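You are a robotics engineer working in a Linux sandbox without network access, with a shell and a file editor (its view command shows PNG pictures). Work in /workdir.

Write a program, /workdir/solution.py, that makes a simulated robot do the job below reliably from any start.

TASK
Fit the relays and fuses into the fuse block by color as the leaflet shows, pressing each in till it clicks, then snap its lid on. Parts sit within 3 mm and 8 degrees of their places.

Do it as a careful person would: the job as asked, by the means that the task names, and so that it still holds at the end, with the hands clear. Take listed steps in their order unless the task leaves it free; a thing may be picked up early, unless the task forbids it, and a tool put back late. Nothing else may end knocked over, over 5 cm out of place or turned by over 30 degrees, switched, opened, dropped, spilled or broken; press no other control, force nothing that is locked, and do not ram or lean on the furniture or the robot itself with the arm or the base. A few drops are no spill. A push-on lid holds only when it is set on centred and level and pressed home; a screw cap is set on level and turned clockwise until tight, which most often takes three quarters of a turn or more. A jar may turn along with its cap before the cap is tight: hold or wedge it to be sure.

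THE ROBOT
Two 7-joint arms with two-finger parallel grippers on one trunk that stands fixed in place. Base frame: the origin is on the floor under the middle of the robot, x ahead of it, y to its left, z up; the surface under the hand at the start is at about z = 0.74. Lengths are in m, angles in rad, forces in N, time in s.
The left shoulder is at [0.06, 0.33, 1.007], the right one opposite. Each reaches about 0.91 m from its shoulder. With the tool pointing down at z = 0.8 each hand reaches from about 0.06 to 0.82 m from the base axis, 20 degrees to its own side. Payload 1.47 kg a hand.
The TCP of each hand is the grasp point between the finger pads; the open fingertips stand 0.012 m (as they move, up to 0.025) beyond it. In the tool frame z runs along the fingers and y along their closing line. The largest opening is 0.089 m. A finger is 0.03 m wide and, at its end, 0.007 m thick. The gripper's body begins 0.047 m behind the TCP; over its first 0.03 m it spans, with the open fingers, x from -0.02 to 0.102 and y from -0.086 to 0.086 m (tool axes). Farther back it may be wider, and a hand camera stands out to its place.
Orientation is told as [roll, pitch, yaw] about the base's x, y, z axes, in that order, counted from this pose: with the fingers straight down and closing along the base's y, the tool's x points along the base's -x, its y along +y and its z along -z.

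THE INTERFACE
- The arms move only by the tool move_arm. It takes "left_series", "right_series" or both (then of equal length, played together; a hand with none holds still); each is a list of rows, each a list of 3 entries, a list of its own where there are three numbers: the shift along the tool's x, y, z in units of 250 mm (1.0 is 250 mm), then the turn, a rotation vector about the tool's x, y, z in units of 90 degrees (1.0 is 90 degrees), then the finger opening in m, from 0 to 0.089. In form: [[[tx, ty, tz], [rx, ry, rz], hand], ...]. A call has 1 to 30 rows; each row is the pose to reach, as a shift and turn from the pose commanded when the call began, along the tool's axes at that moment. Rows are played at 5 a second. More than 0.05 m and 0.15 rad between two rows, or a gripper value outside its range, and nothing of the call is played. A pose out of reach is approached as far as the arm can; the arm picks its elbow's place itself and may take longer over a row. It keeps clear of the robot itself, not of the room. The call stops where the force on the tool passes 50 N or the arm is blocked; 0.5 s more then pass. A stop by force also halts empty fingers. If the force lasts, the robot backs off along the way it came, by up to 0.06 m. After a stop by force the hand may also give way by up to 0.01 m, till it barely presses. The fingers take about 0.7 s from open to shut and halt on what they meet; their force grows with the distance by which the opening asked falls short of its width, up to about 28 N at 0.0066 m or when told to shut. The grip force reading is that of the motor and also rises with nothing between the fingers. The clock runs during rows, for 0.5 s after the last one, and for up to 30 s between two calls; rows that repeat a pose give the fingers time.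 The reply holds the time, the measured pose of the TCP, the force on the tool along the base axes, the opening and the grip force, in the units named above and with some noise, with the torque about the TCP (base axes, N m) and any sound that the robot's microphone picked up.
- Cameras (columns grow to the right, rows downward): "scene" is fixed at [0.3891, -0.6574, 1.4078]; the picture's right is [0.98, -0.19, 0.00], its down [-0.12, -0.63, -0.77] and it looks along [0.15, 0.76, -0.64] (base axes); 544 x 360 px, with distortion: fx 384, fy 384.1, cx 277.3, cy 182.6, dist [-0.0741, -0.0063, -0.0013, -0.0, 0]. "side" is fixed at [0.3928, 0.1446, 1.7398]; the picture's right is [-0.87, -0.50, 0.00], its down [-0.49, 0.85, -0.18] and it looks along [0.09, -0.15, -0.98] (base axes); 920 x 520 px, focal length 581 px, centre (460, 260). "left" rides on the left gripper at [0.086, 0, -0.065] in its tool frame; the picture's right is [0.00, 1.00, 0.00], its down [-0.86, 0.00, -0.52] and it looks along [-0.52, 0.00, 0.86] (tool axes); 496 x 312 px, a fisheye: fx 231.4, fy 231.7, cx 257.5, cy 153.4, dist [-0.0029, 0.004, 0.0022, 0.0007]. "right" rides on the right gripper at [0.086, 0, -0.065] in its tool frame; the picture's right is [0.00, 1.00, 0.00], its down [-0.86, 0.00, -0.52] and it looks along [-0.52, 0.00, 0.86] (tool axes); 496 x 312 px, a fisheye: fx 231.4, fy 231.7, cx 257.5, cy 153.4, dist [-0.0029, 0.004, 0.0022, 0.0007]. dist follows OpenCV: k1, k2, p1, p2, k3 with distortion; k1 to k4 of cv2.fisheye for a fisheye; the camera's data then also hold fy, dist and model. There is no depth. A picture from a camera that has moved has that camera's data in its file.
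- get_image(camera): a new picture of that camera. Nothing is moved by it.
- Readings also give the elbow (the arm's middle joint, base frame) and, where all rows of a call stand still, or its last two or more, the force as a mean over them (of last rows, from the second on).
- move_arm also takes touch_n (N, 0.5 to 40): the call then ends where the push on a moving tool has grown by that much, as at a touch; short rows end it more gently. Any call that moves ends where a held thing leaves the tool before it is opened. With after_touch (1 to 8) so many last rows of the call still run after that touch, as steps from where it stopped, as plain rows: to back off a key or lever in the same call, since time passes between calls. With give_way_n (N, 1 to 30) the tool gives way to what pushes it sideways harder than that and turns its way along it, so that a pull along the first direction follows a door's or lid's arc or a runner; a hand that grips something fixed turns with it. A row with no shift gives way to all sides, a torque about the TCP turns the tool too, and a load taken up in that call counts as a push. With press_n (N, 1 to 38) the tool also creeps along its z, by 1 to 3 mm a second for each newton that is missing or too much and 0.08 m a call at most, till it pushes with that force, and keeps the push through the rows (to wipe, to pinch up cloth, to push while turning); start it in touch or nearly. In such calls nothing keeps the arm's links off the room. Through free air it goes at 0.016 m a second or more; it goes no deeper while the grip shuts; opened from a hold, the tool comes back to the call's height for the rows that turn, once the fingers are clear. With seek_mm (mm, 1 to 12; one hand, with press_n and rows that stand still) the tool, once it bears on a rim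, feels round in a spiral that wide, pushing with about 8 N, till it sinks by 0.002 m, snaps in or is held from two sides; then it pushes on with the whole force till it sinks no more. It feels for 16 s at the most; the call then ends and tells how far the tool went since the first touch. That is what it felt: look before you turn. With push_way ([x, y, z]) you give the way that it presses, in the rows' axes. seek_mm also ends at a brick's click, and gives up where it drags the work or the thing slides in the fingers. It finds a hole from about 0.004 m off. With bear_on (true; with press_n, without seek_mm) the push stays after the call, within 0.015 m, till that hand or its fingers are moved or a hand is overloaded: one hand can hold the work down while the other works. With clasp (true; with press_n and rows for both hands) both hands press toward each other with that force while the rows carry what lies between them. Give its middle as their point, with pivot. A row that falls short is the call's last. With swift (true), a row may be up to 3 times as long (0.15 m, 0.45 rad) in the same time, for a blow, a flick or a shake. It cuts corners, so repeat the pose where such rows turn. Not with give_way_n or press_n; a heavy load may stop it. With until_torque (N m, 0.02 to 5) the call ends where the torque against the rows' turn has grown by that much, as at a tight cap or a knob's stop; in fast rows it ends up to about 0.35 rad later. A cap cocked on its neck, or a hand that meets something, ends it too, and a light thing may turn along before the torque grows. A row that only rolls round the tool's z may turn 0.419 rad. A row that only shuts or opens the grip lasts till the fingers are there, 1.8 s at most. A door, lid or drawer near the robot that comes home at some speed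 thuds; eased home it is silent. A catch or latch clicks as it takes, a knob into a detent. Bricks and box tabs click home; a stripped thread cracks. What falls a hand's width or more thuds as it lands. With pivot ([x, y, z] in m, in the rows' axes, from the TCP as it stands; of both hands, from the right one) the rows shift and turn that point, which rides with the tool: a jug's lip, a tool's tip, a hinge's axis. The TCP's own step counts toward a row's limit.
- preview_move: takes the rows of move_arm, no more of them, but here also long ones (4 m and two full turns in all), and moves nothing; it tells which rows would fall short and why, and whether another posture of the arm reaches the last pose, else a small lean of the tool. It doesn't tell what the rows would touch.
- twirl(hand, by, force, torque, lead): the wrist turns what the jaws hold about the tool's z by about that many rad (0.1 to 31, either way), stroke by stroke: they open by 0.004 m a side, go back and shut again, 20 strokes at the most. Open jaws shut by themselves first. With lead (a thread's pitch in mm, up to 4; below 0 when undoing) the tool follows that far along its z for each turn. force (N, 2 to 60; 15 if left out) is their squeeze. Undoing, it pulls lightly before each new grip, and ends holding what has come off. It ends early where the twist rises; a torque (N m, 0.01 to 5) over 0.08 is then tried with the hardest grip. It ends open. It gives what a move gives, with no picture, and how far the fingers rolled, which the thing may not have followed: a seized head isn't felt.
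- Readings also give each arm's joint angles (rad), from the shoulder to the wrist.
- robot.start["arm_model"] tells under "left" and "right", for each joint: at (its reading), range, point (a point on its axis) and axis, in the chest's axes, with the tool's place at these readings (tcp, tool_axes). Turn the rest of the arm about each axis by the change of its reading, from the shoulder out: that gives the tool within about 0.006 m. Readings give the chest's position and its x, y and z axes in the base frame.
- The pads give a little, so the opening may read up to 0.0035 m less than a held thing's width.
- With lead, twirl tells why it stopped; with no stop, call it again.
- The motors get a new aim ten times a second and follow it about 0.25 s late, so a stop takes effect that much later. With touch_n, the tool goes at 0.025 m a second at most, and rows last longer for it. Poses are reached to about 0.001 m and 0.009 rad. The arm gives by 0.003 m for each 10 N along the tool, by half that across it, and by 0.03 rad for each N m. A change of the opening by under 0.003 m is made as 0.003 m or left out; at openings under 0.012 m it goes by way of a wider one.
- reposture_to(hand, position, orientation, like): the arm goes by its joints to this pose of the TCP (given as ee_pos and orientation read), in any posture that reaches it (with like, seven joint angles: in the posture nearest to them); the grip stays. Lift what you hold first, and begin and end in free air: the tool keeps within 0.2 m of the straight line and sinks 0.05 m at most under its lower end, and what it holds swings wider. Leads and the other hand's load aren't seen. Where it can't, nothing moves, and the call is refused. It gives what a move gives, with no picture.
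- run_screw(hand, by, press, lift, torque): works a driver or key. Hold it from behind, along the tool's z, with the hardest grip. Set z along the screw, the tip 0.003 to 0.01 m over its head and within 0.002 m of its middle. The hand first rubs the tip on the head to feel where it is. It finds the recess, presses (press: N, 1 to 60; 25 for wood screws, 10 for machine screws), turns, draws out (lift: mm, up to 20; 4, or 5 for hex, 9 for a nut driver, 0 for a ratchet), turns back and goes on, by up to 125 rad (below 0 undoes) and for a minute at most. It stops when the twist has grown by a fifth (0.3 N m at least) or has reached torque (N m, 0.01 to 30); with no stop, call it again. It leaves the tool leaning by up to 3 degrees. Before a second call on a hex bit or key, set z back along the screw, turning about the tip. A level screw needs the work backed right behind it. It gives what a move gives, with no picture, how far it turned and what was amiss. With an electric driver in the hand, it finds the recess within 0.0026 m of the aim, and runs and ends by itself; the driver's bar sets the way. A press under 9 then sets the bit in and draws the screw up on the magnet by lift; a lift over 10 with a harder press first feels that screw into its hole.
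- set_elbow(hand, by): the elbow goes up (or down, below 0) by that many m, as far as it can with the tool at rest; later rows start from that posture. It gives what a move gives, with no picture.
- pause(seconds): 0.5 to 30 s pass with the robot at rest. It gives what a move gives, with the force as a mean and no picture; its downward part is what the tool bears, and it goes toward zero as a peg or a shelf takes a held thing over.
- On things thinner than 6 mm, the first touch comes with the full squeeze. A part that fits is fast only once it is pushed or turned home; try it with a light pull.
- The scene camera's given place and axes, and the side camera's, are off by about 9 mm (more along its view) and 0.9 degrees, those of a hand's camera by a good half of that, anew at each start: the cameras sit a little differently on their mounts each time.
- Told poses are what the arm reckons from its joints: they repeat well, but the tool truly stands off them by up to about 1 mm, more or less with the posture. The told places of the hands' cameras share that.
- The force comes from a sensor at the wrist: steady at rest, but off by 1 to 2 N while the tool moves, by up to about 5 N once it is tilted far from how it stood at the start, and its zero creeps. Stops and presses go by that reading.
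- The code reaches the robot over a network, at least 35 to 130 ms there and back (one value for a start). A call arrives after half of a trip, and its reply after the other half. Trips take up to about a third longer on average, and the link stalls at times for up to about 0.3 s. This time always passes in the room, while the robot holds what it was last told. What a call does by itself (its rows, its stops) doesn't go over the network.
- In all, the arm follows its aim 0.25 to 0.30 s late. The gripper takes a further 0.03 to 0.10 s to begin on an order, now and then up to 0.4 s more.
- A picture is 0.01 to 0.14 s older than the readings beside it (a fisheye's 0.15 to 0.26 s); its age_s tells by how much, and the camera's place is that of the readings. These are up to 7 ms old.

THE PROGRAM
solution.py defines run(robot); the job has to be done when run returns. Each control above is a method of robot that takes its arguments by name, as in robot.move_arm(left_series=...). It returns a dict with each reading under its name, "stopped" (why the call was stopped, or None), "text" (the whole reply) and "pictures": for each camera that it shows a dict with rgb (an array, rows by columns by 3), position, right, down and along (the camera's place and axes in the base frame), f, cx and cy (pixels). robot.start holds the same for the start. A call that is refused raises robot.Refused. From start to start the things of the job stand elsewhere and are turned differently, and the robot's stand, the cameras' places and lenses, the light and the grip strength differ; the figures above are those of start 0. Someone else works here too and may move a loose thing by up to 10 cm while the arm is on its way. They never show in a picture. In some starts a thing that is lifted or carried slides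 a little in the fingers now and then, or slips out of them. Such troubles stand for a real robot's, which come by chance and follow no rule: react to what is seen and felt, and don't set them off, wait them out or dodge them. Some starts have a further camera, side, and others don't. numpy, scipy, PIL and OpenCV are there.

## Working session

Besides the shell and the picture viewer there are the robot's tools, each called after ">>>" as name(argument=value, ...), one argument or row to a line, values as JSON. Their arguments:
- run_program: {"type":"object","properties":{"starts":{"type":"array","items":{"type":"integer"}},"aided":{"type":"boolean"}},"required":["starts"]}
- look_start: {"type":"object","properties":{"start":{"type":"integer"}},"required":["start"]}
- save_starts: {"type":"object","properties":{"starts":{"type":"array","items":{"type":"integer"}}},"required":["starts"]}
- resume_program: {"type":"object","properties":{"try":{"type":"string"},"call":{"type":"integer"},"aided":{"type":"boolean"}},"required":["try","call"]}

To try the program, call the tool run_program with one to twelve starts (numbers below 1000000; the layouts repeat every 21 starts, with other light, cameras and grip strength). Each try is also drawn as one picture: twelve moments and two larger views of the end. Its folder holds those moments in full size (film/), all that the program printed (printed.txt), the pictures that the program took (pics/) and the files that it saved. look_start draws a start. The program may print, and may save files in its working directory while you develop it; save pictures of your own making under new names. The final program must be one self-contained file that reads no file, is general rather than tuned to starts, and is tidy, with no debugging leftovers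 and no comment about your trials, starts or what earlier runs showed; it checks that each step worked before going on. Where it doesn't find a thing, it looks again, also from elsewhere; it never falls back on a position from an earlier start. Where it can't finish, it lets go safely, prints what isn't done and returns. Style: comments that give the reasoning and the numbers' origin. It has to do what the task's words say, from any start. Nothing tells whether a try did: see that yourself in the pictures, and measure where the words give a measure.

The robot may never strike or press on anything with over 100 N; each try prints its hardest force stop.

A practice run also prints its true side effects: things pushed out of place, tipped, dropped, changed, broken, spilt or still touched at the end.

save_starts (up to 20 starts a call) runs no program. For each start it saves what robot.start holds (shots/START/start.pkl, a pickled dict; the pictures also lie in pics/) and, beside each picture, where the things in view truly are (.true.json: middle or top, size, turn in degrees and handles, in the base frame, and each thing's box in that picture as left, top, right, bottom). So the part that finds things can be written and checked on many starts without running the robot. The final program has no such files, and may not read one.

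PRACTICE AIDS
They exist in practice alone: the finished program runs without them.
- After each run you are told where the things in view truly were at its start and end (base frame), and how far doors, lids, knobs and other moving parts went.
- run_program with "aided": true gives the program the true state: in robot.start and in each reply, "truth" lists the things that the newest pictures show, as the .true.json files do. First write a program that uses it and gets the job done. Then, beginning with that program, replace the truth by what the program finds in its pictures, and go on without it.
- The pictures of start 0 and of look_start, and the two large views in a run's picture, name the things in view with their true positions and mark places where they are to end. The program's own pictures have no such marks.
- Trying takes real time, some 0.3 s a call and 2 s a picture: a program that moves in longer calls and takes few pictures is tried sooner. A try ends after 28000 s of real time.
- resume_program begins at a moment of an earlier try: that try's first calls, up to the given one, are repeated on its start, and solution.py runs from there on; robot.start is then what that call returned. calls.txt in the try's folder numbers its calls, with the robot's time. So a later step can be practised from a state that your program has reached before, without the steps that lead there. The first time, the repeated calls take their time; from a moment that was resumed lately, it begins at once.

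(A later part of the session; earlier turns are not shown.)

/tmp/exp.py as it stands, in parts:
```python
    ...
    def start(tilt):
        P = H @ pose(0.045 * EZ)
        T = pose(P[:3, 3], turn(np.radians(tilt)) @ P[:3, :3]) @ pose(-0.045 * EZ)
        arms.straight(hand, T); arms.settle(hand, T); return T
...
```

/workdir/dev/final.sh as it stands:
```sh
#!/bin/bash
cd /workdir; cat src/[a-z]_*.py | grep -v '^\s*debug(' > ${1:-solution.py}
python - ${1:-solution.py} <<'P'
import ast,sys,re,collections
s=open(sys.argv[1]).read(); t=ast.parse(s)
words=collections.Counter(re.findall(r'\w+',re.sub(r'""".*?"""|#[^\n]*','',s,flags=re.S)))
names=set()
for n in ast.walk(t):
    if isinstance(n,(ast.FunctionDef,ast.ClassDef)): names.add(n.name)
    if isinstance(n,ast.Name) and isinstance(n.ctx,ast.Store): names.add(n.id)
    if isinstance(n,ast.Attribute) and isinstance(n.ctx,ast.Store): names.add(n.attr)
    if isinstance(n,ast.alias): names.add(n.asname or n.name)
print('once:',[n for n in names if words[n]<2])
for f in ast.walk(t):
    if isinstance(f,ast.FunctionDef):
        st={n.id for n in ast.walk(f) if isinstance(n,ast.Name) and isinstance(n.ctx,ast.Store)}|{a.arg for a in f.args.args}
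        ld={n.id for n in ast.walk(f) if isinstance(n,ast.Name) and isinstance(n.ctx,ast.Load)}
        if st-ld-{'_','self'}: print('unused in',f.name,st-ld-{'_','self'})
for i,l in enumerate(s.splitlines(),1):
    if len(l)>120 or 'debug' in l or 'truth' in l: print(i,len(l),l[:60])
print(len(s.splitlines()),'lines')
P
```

View /workdir/runs/043_start157/film.png

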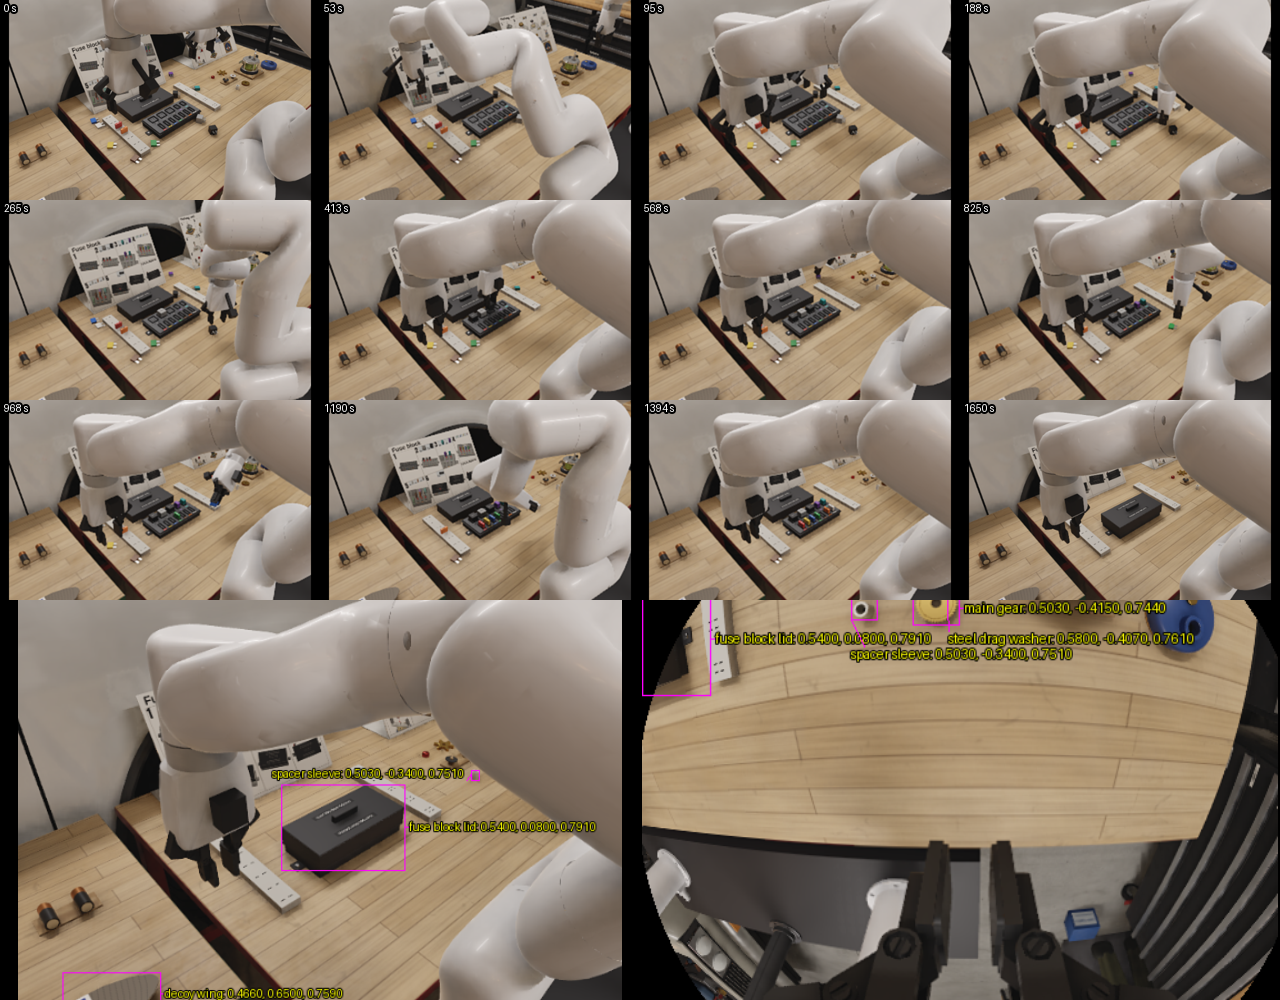

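```bash
cd /workdir && dev/final.sh && cp solution.py dev/final_044.py && grep -n -i -E "trial|start [0-9]|starts|earlier run|tuned|measured on|in practice|seen in|TODO|XXX|open\(|pickle" solution.py; sed -n 1,60p solution.py; python - <<'E'
import re,tokenize,io
s=open('/workdir/solution.py').read()
for t in tokenize.generate_tokens(io.StringIO(s).readline):
    if t.type==tokenize.COMMENT: print(t.start[0],t.string)
E
```

```text
once: ['run']
unused in plan {'layer'}
2308 lines
144:# Sizes are in mm and were measured on the kit. Where things stand is always looked up.
309:            if line.startswith("heard"):
"""Fits the relays and fuses into the fuse block as the leaflet shows, then snaps its lid on.

1. Looking round. The hand cameras find the block and calibrate themselves on its sockets. Models
   of the parts, the lid, the holder strips and the leaflet are then fitted to views from all round.
2. Fitting. A part can only be pushed home when it is held by its head. One that stands in a strip
   is taken so at once; one that lies is picked up by one hand and passed to the other. Where there
   is no room for that, it is first slid clear or laid on a free spot.
3. Closing. The lid is measured in the hand, set on and pressed home.

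Each step is checked: a place by a last look, a hold by the jaws' opening, a seat by its click.
Whatever has been moved or has slipped from the fingers is searched for anew.
"""

import contextlib
import functools
import itertools
import re

import cv2
import numpy as np
from scipy.ndimage import gaussian_filter
from scipy.optimize import least_squares
from scipy.spatial.transform import Rotation

MM = 1e-3
HANDS = ("left", "right")
SIDE = {"left": 1.0, "right": -1.0}
OTHER = {"left": "right", "right": "left"}
EX, EY, EZ = np.eye(3)


# ---------------------------------------------------------------- geometry
# A pose is a 4 x 4 matrix; most helpers also take stacks of them.

def pose(p=(0, 0, 0), R=None):
    p = np.asarray(p, float)
    R = np.eye(3) if R is None else np.asarray(R, float)
    T = np.zeros(np.broadcast_shapes(p.shape[:-1], R.shape[:-2]) + (4, 4))
    T[..., :3, :3], T[..., :3, 3], T[..., 3, 3] = R, p, 1
    return T


def turn(vector):
    return Rotation.from_rotvec(vector).as_matrix()


def yawed(angle):
    return turn(np.multiply.outer(angle, EZ))


def unit(v):
    return v / np.maximum(np.linalg.norm(v, axis=-1, keepdims=True), 1e-12)


def inv(T):
    return np.linalg.inv(T)


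def apply(T, points):
    return points @ np.swapaxes(T[..., :3, :3], -1, -2) + T[..., None, :3, 3]
32 # ---------------------------------------------------------------- geometry
33 # A pose is a 4 x 4 matrix; most helpers also take stacks of them.
143 # ---------------------------------------------------------------- the things
144 # Sizes are in mm and were measured on the kit. Where things stand is always looked up.
164 # Each part's shape, and its red, green and blue under a light in which the table's wood reads WOOD.
174 # The leaflet's steps 2 to 5: colour and socket (x, y) in the block's frame. That frame lies in
175 # the middle of the top face, with x from the fuse row to the relay row.
188 # the ledge that takes the lid
189 # bolted tabs
190 # all collars
192 # The leaflet's frame lies in its face, at the middle of its foot; it leans back by 28 degrees.
197 # its rim comes down over the block as far as the ledge
198 # How high things stand on the table: the lid with its handle, and a seated relay, are 55 mm tall.
199 # Once it has been let go of, the lid may lie on the block (79 mm), or aslant on the relays.
229 # ---------------------------------------------------------------- the arms
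235 # the tool's axes at orientation 0
300 # boxes of what a hand holds, in its frame
429 # Going by the joints, the tool may sink by 0.05 m, so it first gains more than that.
434 # refused, the arm still works as it stands
449 # ---------------------------------------------------------------- the hand cameras
482 # The lens lights a circle about as wide as the picture.
533 # ---------------------------------------------------------------- finding the block
534 # The block's top is compared with a drawing of it. Its sockets also serve to calibrate the cameras.
571 # the light comes from above
632 # a pixel's size on the block
658 # Spreads to expect: a loose tie for the block, the task's figures for the mount.
680 # ---------------------------------------------------------------- telling things by colour and outline
684 # Colour space: log brightness, red against green and yellow against blue, all relative to the wood.
708 # beyond the table any dull colour may show
722 # cameras differ in saturation, which also shifts the wood that all is measured by
747 # The wood is the measure of this picture's light. Grey things, 0.3 less warm, are left out.
773 # what the fit of one part needs; all maps of all sights would take 200 MB
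806 # mean silhouette
889 # ---------------------------------------------------------------- searching the table
892 # A part's axes when it lies flat, lies on its narrow side, stands on its blades or on its head.
947 # Glare on its top, or a neighbour of its colour, draws that match aside.
1099 # A very good fit ends the search at once, a fair one after six peaks.
1153 # boxes round the spots where a hand met something unseen
1204 # the earlier sights are done with
1233 # 0.91 m and the fingertips
1325 # ---------------------------------------------------------------- looking around
1327 # from the task; the block's measured height replaces it
1353 # Till the leaflet is found, the hands keep off all that is more than 0.24 m behind the block.
1423 # 12 mm is under half the pitch of the fuses, so that no socket passes for the next one.
1448 # each arm is true to about 1 mm
1513 # ---------------------------------------------------------------- choosing a grasp
1557 # end to end, one pad bears on the blades alone
1640 # A standing part that can't go straight in is laid down, which takes a tilted grasp.
1658 # On its way the part may come no nearer to anything that it all but touches.
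1713 # ---------------------------------------------------------------- handling a part
1715 # N: above the 1 to 2 N by which the sensor is off while the tool moves
1716 # m before the block: a part that slips there has 0.2 m to roll before the table's edge
1725 # a Part with its pose in the tool's frame
1726 # (hand, tool pose) of the holds that came to nothing
1727 # the point about which something has to be looked for
1859 # a black relay between black fingers scores from 0.13 up
2039 # ---------------------------------------------------------------- the job
2041 # s: four times what the job takes
2100 # A part that stays high is cocked, and would give way to a hard push with a jolt.
2148 # its blades held it back in the socket
2154 # let go of, a part that has jammed in the hold can right itself
2274 # a fit can also break down
```

>>> run_program(
  starts=[158,159,160,161,162,163,164,165],
)

```text
start 158: the program ran to its end; ended at 1225 s after 760 calls; force stops 0; side effects: none; picture: runs/044_start158/film.png
truly, at the start (base frame, m): red fuse middle [0.683, 0.185, 0.762], turned 0.0 degrees; yellow fuse middle [0.449, 0.09, 0.744], turned -125.0 degrees; blue fuse middle [0.724, 0.122, 0.744], turned 38.0 degrees; green fuse middle [0.603, 0.185, 0.762], turned 0.0 degrees; brown fuse middle [0.464, -0.012, 0.744], turned 29.0 degrees; orange fuse middle [0.623, 0.143, 0.744], turned 175.0 degrees; white fuse middle [0.659, 0.128, 0.744], turned 1.0 degrees; black relay middle [0.695, -0.281, 0.754], turned -58.0 degrees; grey relay middle [0.47, -0.12, 0.754], turned 145.0 degrees; black relay middle [0.421, -0.274, 0.754], turned -144.0 degrees; purple relay middle [0.688, -0.369, 0.748], turned 89.0 degrees; teal relay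 middle [0.622, -0.321, 0.748], turned -14.0 degrees; fuse block lid middle [0.728, -0.053, 0.767], turned -93.0 degrees; decoy wing middle [0.516, 0.55, 0.759], turned 180.0 degrees
truly, at the end (base frame, m): red fuse middle [0.561, 0.064, 0.775], turned 90.0 degrees; yellow fuse middle [0.561, 0.036, 0.775], turned 90.0 degrees; blue fuse middle [0.561, 0.008, 0.775], turned 90.0 degrees; green fuse middle [0.561, -0.02, 0.775], turned 90.0 degrees; brown fuse middle [0.561, -0.048, 0.775], turned -90.0 degrees; orange fuse middle [0.561, -0.076, 0.775], turned 90.0 degrees; white fuse middle [0.561, -0.104, 0.775], turned 90.0 degrees; black relay middle [0.615, 0.062, 0.777], turned -90.0 degrees; grey relay middle [0.615, 0.016, 0.777], turned -90.0 degrees; black relay middle [0.615, -0.03, 0.777], turned -90.0 degrees; purple relay middle [0.615, -0.072, 0.777], turned -90.0 degrees; teal relay middle [0.615, -0.108, 0.777], turned -90.0 degrees; fuse block lid middle [0.59, -0.02, 0.791], turned -90.0 degrees; decoy wing middle [0.516, 0.55, 0.759], turned 180.0 degrees; spacer sleeve middle [0.553, -0.44, 0.751], turned -90.0 degrees; main gear middle [0.553, -0.515, 0.744], turned -90.0 degrees
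black part: it slipped out of the left hand
orange part: the left hand was stopped on its way: stopped in row 9 (left hand): the held thing left the tool; the commanded pose is now the measured one
All parts are fitted and the lid is snapped on.

start 159: the program ran to its end; ended at 1342 s after 844 calls; force stops 0; side effects: none; picture: runs/044_start159/film.png
truly, at the start (base frame, m): red fuse middle [0.7, 0.073, 0.744], turned 69.0 degrees; yellow fuse middle [0.531, 0.22, 0.744], turned -120.0 degrees; blue fuse middle [0.83, 0.184, 0.744], turned 141.0 degrees; green fuse middle [0.603, 0.135, 0.762], turned 0.0 degrees; brown fuse middle [0.43, 0.064, 0.744], turned 60.0 degrees; orange fuse middle [0.639, 0.068, 0.744], turned 90.0 degrees; white fuse middle [0.737, 0.207, 0.744], turned 127.0 degrees; black relay middle [0.603, -0.364, 0.754], turned 70.0 degrees; grey relay middle [0.431, -0.183, 0.754], turned -111.0 degrees; black relay middle [0.373, -0.197, 0.754], turned -4.0 degrees; purple relay middle [0.8, -0.247, 0.748], turned 60.0 degrees; teal relay middle [0.65, -0.209, 0.748], turned -175.0 degrees; fuse block lid middle [0.75, -0.081, 0.767], turned -89.0 degrees; spacer sleeve middle [0.553, -0.49, 0.751], turned -90.0 degrees; carbon drag washer middle [0.63, -0.493, 0.761], turned -90.0 degrees
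truly, at the end (base frame, m): red fuse middle [0.561, 0.014, 0.775], turned 90.0 degrees; yellow fuse middle [0.561, -0.014, 0.775], turned -90.0 degrees; blue fuse middle [0.561, -0.042, 0.775], turned -90.0 degrees; green fuse middle [0.561, -0.07, 0.775], turned 90.0 degrees; brown fuse middle [0.561, -0.098, 0.776], turned 90.0 degrees; orange fuse middle [0.561, -0.126, 0.775], turned 90.0 degrees; white fuse middle [0.561, -0.154, 0.775], turned 90.0 degrees; black relay middle [0.615, -0.08, 0.777], turned -90.0 degrees; black relay middle [0.615, 0.012, 0.777], turned -90.0 degrees; purple relay middle [0.615, -0.122, 0.777], turned 90.0 degrees; teal relay middle [0.615, -0.158, 0.777], turned 90.0 degrees; fuse block lid middle [0.59, -0.07, 0.791], turned -90.0 degrees; decoy wing middle [0.516, 0.5, 0.759], turned -180.0 degrees; spacer sleeve middle [0.553, -0.49, 0.751], turned -90.0 degrees; main gear middle [0.553, -0.565, 0.744], turned -90.0 degrees; carbon drag washer middle [0.63, -0.493, 0.761], turned -90.0 degrees
yellow part: it slipped out of the right hand
All parts are fitted and the lid is snapped on.

start 160: the program ran to its end; ended at 1588 s after 911 calls; force stops 0; side effects: none; picture: runs/044_start160/film.png
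truly, at the start (base frame, m): red fuse middle [0.683, 0.235, 0.762], turned 0.0 degrees; yellow fuse middle [0.563, 0.235, 0.762], turned 0.0 degrees; blue fuse middle [0.744, 0.302, 0.744], turned 177.0 degrees; green fuse middle [0.47, 0.059, 0.744], turned 127.0 degrees; brown fuse middle [0.433, 0.137, 0.744], turned 106.0 degrees; orange fuse middle [0.648, 0.184, 0.744], turned -138.0 degrees; white fuse middle [0.688, 0.183, 0.744], turned 174.0 degrees; black relay middle [0.74, -0.265, 0.754], turned -74.0 degrees; grey relay middle [0.607, -0.269, 0.754], turned 0.0 degrees; black relay middle [0.509, -0.052, 0.754], turned -105.0 degrees; purple relay middle [0.796, -0.203, 0.748], turned 80.0 degrees; teal relay middle [0.649, -0.115, 0.748], turned -179.0 degrees; fuse block lid middle [0.75, 0.03, 0.767], turned -90.0 degrees; decoy wing middle [0.516, 0.6, 0.759], turned -180.0 degrees; main gear middle [0.553, -0.465, 0.744], turned -90.0 degrees; decoy battery middle [0.763, 0.521, 0.757], turned 0.0 degrees
truly, at the end (base frame, m): red fuse middle [0.561, 0.114, 0.775], turned 90.0 degrees; yellow fuse middle [0.561, 0.086, 0.775], turned 90.0 degrees; blue fuse middle [0.561, 0.058, 0.776], turned 90.0 degrees; green fuse middle [0.561, 0.03, 0.775], turned -90.0 degrees; brown fuse middle [0.561, 0.002, 0.776], turned 90.0 degrees; orange fuse middle [0.561, -0.026, 0.775], turned 90.0 degrees; white fuse middle [0.561, -0.054, 0.775], turned 90.0 degrees; black relay middle [0.615, 0.112, 0.777], turned -90.0 degrees; grey relay middle [0.615, 0.066, 0.777], turned -90.0 degrees; black relay middle [0.615, 0.02, 0.777], turned -90.0 degrees; purple relay middle [0.615, -0.022, 0.777], turned -90.0 degrees; teal relay middle [0.615, -0.058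, 0.777], turned -90.0 degrees; fuse block lid middle [0.59, 0.03, 0.791], turned -90.0 degrees; main gear middle [0.553, -0.465, 0.744], turned -90.0 degrees; spacer sleeve middle [0.553, -0.39, 0.751], turned -90.0 degrees; decoy wing middle [0.516, 0.6, 0.759], turned -180.0 degrees
orange part: the fingers got no proper hold
orange part: it slipped out of the left hand
All parts are fitted and the lid is snapped on.

start 161: the program ran to its end; ended at 1491 s after 881 calls; force stops 0; side effects: none; picture: runs/044_start161/film.png
truly, at the start (base frame, m): red fuse middle [0.724, 0.354, 0.744], turned 93.0 degrees; yellow fuse middle [0.481, 0.223, 0.744], turned -88.0 degrees; blue fuse middle [0.79, 0.322, 0.744], turned -66.0 degrees; green fuse middle [0.589, 0.222, 0.749], turned 112.0 degrees; brown fuse middle [0.421, 0.282, 0.744], turned 54.0 degrees; orange fuse middle [0.582, 0.344, 0.744], turned -112.0 degrees; white fuse middle [0.729, 0.241, 0.744], turned 139.0 degrees; black relay middle [0.701, -0.125, 0.764], turned 0.0 degrees; grey relay middle [0.577, -0.08, 0.754], turned -120.0 degrees; black relay middle [0.459, -0.087, 0.754], turned 172.0 degrees; purple relay middle [0.758, -0.08, 0.748], turned 124.0 degrees; teal relay middle [0.65, -0.058, 0.748], turned 55.0 degrees; fuse block lid middle [0.747, 0.082, 0.767], turned -88.0 degrees; spacer sleeve middle [0.553, -0.34, 0.751], turned -90.0 degrees; carbon drag washer middle [0.63, -0.343, 0.761], turned -90.0 degrees; main gear middle [0.553, -0.415, 0.744], turned -90.0 degrees
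truly, at the end (base frame, m): red fuse middle [0.561, 0.164, 0.775], turned 90.0 degrees; yellow fuse middle [0.561, 0.136, 0.775], turned 90.0 degrees; blue fuse middle [0.561, 0.108, 0.775], turned -90.0 degrees; green fuse middle [0.561, 0.08, 0.775], turned -90.0 degrees; brown fuse middle [0.561, 0.052, 0.775], turned 90.0 degrees; orange fuse middle [0.561, 0.024, 0.775], turned 90.0 degrees; white fuse middle [0.561, -0.004, 0.775], turned -90.0 degrees; black relay middle [0.615, 0.07, 0.777], turned -90.0 degrees; grey relay middle [0.615, 0.116, 0.777], turned -90.0 degrees; black relay middle [0.615, 0.162, 0.777], turned -90.0 degrees; purple relay middle [0.615, 0.028, 0.777], turned -90.0 degrees; teal relay middle [0.615, -0.008, 0.777], turned 90.0 degrees; fuse block lid middle [0.59, 0.08, 0.791], turned -90.0 degrees; main gear middle [0.553, -0.415, 0.744], turned -90.0 degrees; spacer sleeve middle [0.553, -0.34, 0.751], turned -90.0 degrees; decoy wing middle [0.516, 0.65, 0.759], turned 180.0 degrees
All parts are fitted and the lid is snapped on.

start 162: the program ran to its end; ended at 1449 s after 891 calls; force stops 0; side effects: none; picture: runs/044_start162/film.png
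truly, at the start (base frame, m): red fuse middle [0.749, 0.027, 0.744], turned 96.0 degrees; yellow fuse middle [0.502, 0.041, 0.744], turned -67.0 degrees; blue fuse middle [0.801, 0.107, 0.744], turned -130.0 degrees; green fuse middle [0.603, 0.085, 0.762], turned 0.0 degrees; brown fuse middle [0.461, -0.151, 0.744], turned 151.0 degrees; orange fuse middle [0.678, 0.023, 0.744], turned -41.0 degrees; white fuse middle [0.73, 0.148, 0.744], turned 143.0 degrees; black relay middle [0.62, -0.463, 0.754], turned 141.0 degrees; grey relay middle [0.49, -0.247, 0.754], turned 97.0 degrees; black relay middle [0.414, -0.364, 0.754], turned -138.0 degrees; purple relay middle [0.745, -0.426, 0.748], turned -64.0 degrees; teal relay middle [0.595, -0.408, 0.748], turned -174.0 degrees; fuse block lid middle [0.761, -0.149, 0.767], turned 89.0 degrees; decoy wing middle [0.516, 0.45, 0.759], turned -180.0 degrees
truly, at the end (base frame, m): red fuse middle [0.561, -0.036, 0.775], turned 90.0 degrees; yellow fuse middle [0.561, -0.064, 0.775], turned 90.0 degrees; blue fuse middle [0.561, -0.092, 0.775], turned -90.0 degrees; green fuse middle [0.561, -0.12, 0.775], turned 90.0 degrees; brown fuse middle [0.561, -0.148, 0.775], turned -90.0 degrees; orange fuse middle [0.561, -0.176, 0.775], turned 90.0 degrees; white fuse middle [0.561, -0.204, 0.775], turned 90.0 degrees; black relay middle [0.615, -0.13, 0.777], turned 90.0 degrees; grey relay middle [0.615, -0.084, 0.777], turned -90.0 degrees; black relay middle [0.615, -0.038, 0.777], turned -90.0 degrees; purple relay middle [0.615, -0.172, 0.777], turned 90.0 degrees; teal relay middle [0.615, -0.208, 0.777], turned 90.0 degrees; fuse block lid middle [0.59, -0.12, 0.791], turned 90.0 degrees; decoy wing middle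 [0.516, 0.45, 0.759], turned -180.0 degrees; spacer sleeve middle [0.553, -0.54, 0.751], turned -90.0 degrees; main gear middle [0.553, -0.615, 0.744], turned -90.0 degrees
blue part: the fingers got no proper hold
All parts are fitted and the lid is snapped on.

start 163: the program ran to its end; ended at 1400 s after 888 calls; force stops 0; side effects: none; picture: runs/044_start163/film.png
truly, at the start (base frame, m): red fuse middle [0.685, 0.357, 0.744], turned 145.0 degrees; yellow fuse middle [0.591, 0.378, 0.744], turned -66.0 degrees; blue fuse middle [0.736, 0.34, 0.744], turned -166.0 degrees; green fuse middle [0.549, 0.338, 0.744], turned -124.0 degrees; brown fuse middle [0.471, 0.275, 0.744], turned 73.0 degrees; orange fuse middle [0.63, 0.377, 0.744], turned -177.0 degrees; white fuse middle [0.832, 0.354, 0.744], turned -143.0 degrees; black relay middle [0.701, -0.125, 0.764], turned 0.0 degrees; grey relay middle [0.473, 0.028, 0.754], turned -69.0 degrees; black relay middle [0.447, -0.047, 0.754], turned 28.0 degrees; purple relay middle [0.759, -0.068, 0.748], turned -68.0 degrees; teal relay middle [0.645, -0.069, 0.748], turned 62.0 degrees; fuse block lid middle [0.716, 0.089, 0.767], turned -88.0 degrees; decoy wing middle [0.516, 0.65, 0.759], turned -180.0 degrees; spacer sleeve middle [0.553, -0.34, 0.751], turned -90.0 degrees; carbon drag washer middle [0.63, -0.343, 0.761], turned -90.0 degrees
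truly, at the end (base frame, m): red fuse middle [0.561, 0.164, 0.776], turned -91.0 degrees; yellow fuse middle [0.561, 0.136, 0.775], turned -90.0 degrees; blue fuse middle [0.561, 0.108, 0.775], turned -90.0 degrees; green fuse middle [0.561, 0.08, 0.775], turned -90.0 degrees; brown fuse middle [0.561, 0.052, 0.776], turned -90.0 degrees; orange fuse middle [0.561, 0.024, 0.775], turned 90.0 degrees; white fuse middle [0.561, -0.004, 0.775], turned -90.0 degrees; black relay middle [0.615, 0.07, 0.777], turned -90.0 degrees; grey relay middle [0.615, 0.116, 0.777], turned -90.0 degrees; black relay middle [0.615, 0.162, 0.777], turned -90.0 degrees; purple relay middle [0.615, 0.028, 0.777], turned -90.0 degrees; teal relay middle [0.615, -0.008, 0.777], turned 90.0 degrees; fuse block lid middle [0.59, 0.08, 0.791], turned -90.0 degrees; main gear middle [0.553, -0.415, 0.744], turned -90.0 degrees; spacer sleeve middle [0.553, -0.34, 0.751], turned -90.0 degrees; decoy wing middle [0.516, 0.65, 0.759], turned -180.0 degrees
All parts are fitted and the lid is snapped on.

start 164: the program ran to its end; ended at 1333 s after 859 calls; force stops 0; side effects: none; picture: runs/044_start164/film.png
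truly, at the start (base frame, m): red fuse middle [0.672, 0.135, 0.744], turned -62.0 degrees; yellow fuse middle [0.529, 0.117, 0.749], turned 101.0 degrees; blue fuse middle [0.713, 0.185, 0.762], turned 0.0 degrees; green fuse middle [0.553, 0.185, 0.762], turned 0.0 degrees; brown fuse middle [0.372, 0.08, 0.744], turned 11.0 degrees; orange fuse middle [0.608, 0.134, 0.744], turned -51.0 degrees; white fuse middle [0.773, 0.228, 0.744], turned 63.0 degrees; black relay middle [0.626, -0.171, 0.754], turned -153.0 degrees; grey relay middle [0.633, -0.287, 0.754], turned 179.0 degrees; black relay middle [0.375, -0.063, 0.754], turned 76.0 degrees; purple relay middle [0.718, -0.17, 0.748], turned 163.0 degrees; teal relay middle [0.561, -0.29, 0.748], turned -65.0 degrees; fuse block lid middle [0.694, -0.013, 0.767], turned -85.0 degrees; spacer sleeve middle [0.503, -0.44, 0.751], turned -90.0 degrees; decoy wing middle [0.466, 0.55, 0.759], turned -180.0 degrees; decoy battery middle [0.713, 0.471, 0.757], turned 0.0 degrees
truly, at the end (base frame, m): red fuse middle [0.511, 0.064, 0.775], turned -90.0 degrees; yellow fuse middle [0.511, 0.036, 0.775], turned -90.0 degrees; blue fuse middle [0.511, 0.008, 0.775], turned 90.0 degrees; green fuse middle [0.511, -0.02, 0.775], turned 90.0 degrees; brown fuse middle [0.511, -0.048, 0.775], turned 90.0 degrees; orange fuse middle [0.511, -0.076, 0.776], turned -90.0 degrees; white fuse middle [0.511, -0.104, 0.775], turned 90.0 degrees; black relay middle [0.565, -0.03, 0.777], turned 90.0 degrees; grey relay middle [0.565, 0.016, 0.777], turned -90.0 degrees; black relay middle [0.565, 0.062, 0.777], turned -90.0 degrees; purple relay middle [0.565, -0.072, 0.777], turned -90.0 degrees; teal relay middle [0.565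, -0.108, 0.777], turned -90.0 degrees; fuse block lid middle [0.54, -0.02, 0.791], turned -90.0 degrees; spacer sleeve middle [0.503, -0.44, 0.751], turned -90.0 degrees; decoy wing middle [0.466, 0.55, 0.759], turned -180.0 degrees; main gear middle [0.503, -0.515, 0.744], turned -90.0 degrees
purple part: the fingers got no proper hold
All parts are fitted and the lid is snapped on.

start 165: the program ran to its end; ended at 1240 s after 788 calls; force stops 0; side effects: none; picture: runs/044_start165/film.png
truly, at the start (base frame, m): red fuse middle [0.632, 0.244, 0.744], turned -86.0 degrees; yellow fuse middle [0.555, 0.217, 0.748], turned 27.0 degrees; blue fuse middle [0.681, 0.353, 0.744], turned -28.0 degrees; green fuse middle [0.572, 0.353, 0.744], turned 7.0 degrees; brown fuse middle [0.427, 0.211, 0.744], turned 33.0 degrees; orange fuse middle [0.593, 0.285, 0.762], turned 0.0 degrees; white fuse middle [0.739, 0.346, 0.744], turned -93.0 degrees; black relay middle [0.599, -0.075, 0.754], turned 45.0 degrees; grey relay middle [0.535, -0.125, 0.764], turned 0.0 degrees; black relay middle [0.396, -0.065, 0.754], turned -54.0 degrees; purple relay middle [0.716, -0.206, 0.748], turned 67.0 degrees; teal relay middle [0.593, -0.125, 0.764], turned 0.0 degrees; fuse block lid middle [0.684, 0.086, 0.767], turned -86.0 degrees; decoy wing middle [0.466, 0.65, 0.759], turned -180.0 degrees; decoy battery middle [0.713, 0.571, 0.757], turned 0.0 degrees; decoy battery middle [0.713, 0.633, 0.757], turned 0.0 degrees
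truly, at the end (base frame, m): red fuse middle [0.511, 0.164, 0.775], turned 90.0 degrees; yellow fuse middle [0.511, 0.136, 0.775], turned -90.0 degrees; blue fuse middle [0.511, 0.108, 0.776], turned 90.0 degrees; green fuse middle [0.511, 0.08, 0.775], turned 90.0 degrees; brown fuse middle [0.511, 0.052, 0.775], turned 90.0 degrees; orange fuse middle [0.511, 0.024, 0.775], turned 90.0 degrees; white fuse middle [0.511, -0.004, 0.776], turned 90.0 degrees; black relay middle [0.565, 0.07, 0.777], turned 90.0 degrees; black relay middle [0.565, 0.162, 0.777], turned -90.0 degrees; purple relay middle [0.565, 0.028, 0.777], turned -90.0 degrees; fuse block lid middle [0.54, 0.08, 0.791], turned -90.0 degrees; main gear middle [0.503, -0.415, 0.744], turned -90.0 degrees; spacer sleeve middle [0.503, -0.34, 0.751], turned -90.0 degrees; steel drag washer middle [0.58, -0.407, 0.761], turned -90.0 degrees; carbon drag washer middle [0.58, -0.343, 0.761], turned -90.0 degrees; decoy wing middle [0.466, 0.65, 0.759], turned -180.0 degrees
All parts are fitted and the lid is snapped on.
```

```bash
cd /workdir && cat > dev/prelid.py <<'E'
import cv2,glob,numpy as np,sys
rows=[]
for run in sys.argv[1:]:
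    f=sorted(glob.glob(f'/workdir/runs/{run}/pics/*.png'),key=lambda f:int(f.split('/')[-1].split('_')[0]))[-4:]
    ims=[]
    for x in f:
        im=cv2.resize(cv2.imread(x),(496,312)); cv2.putText(im,run[-3:]+' '+x.split('/')[-1],(5,20),0,0.6,(0,255,255),2); ims.append(im)
    rows.append(np.hstack(ims))
cv2.imwrite('/tmp/m.png',np.vstack(rows))
E
python dev/prelid.py 044_start159 044_start165 042_start144 042_start147 042_start148; ls runs/044_start165/film
```

```text
00_0s.png
01_40s.png
02_81s.png
03_125s.png
04_219s.png
05_311s.png
06_428s.png
07_585s.png
08_803s.png
09_938s.png
10_1096s.png
11_1240s.png
```

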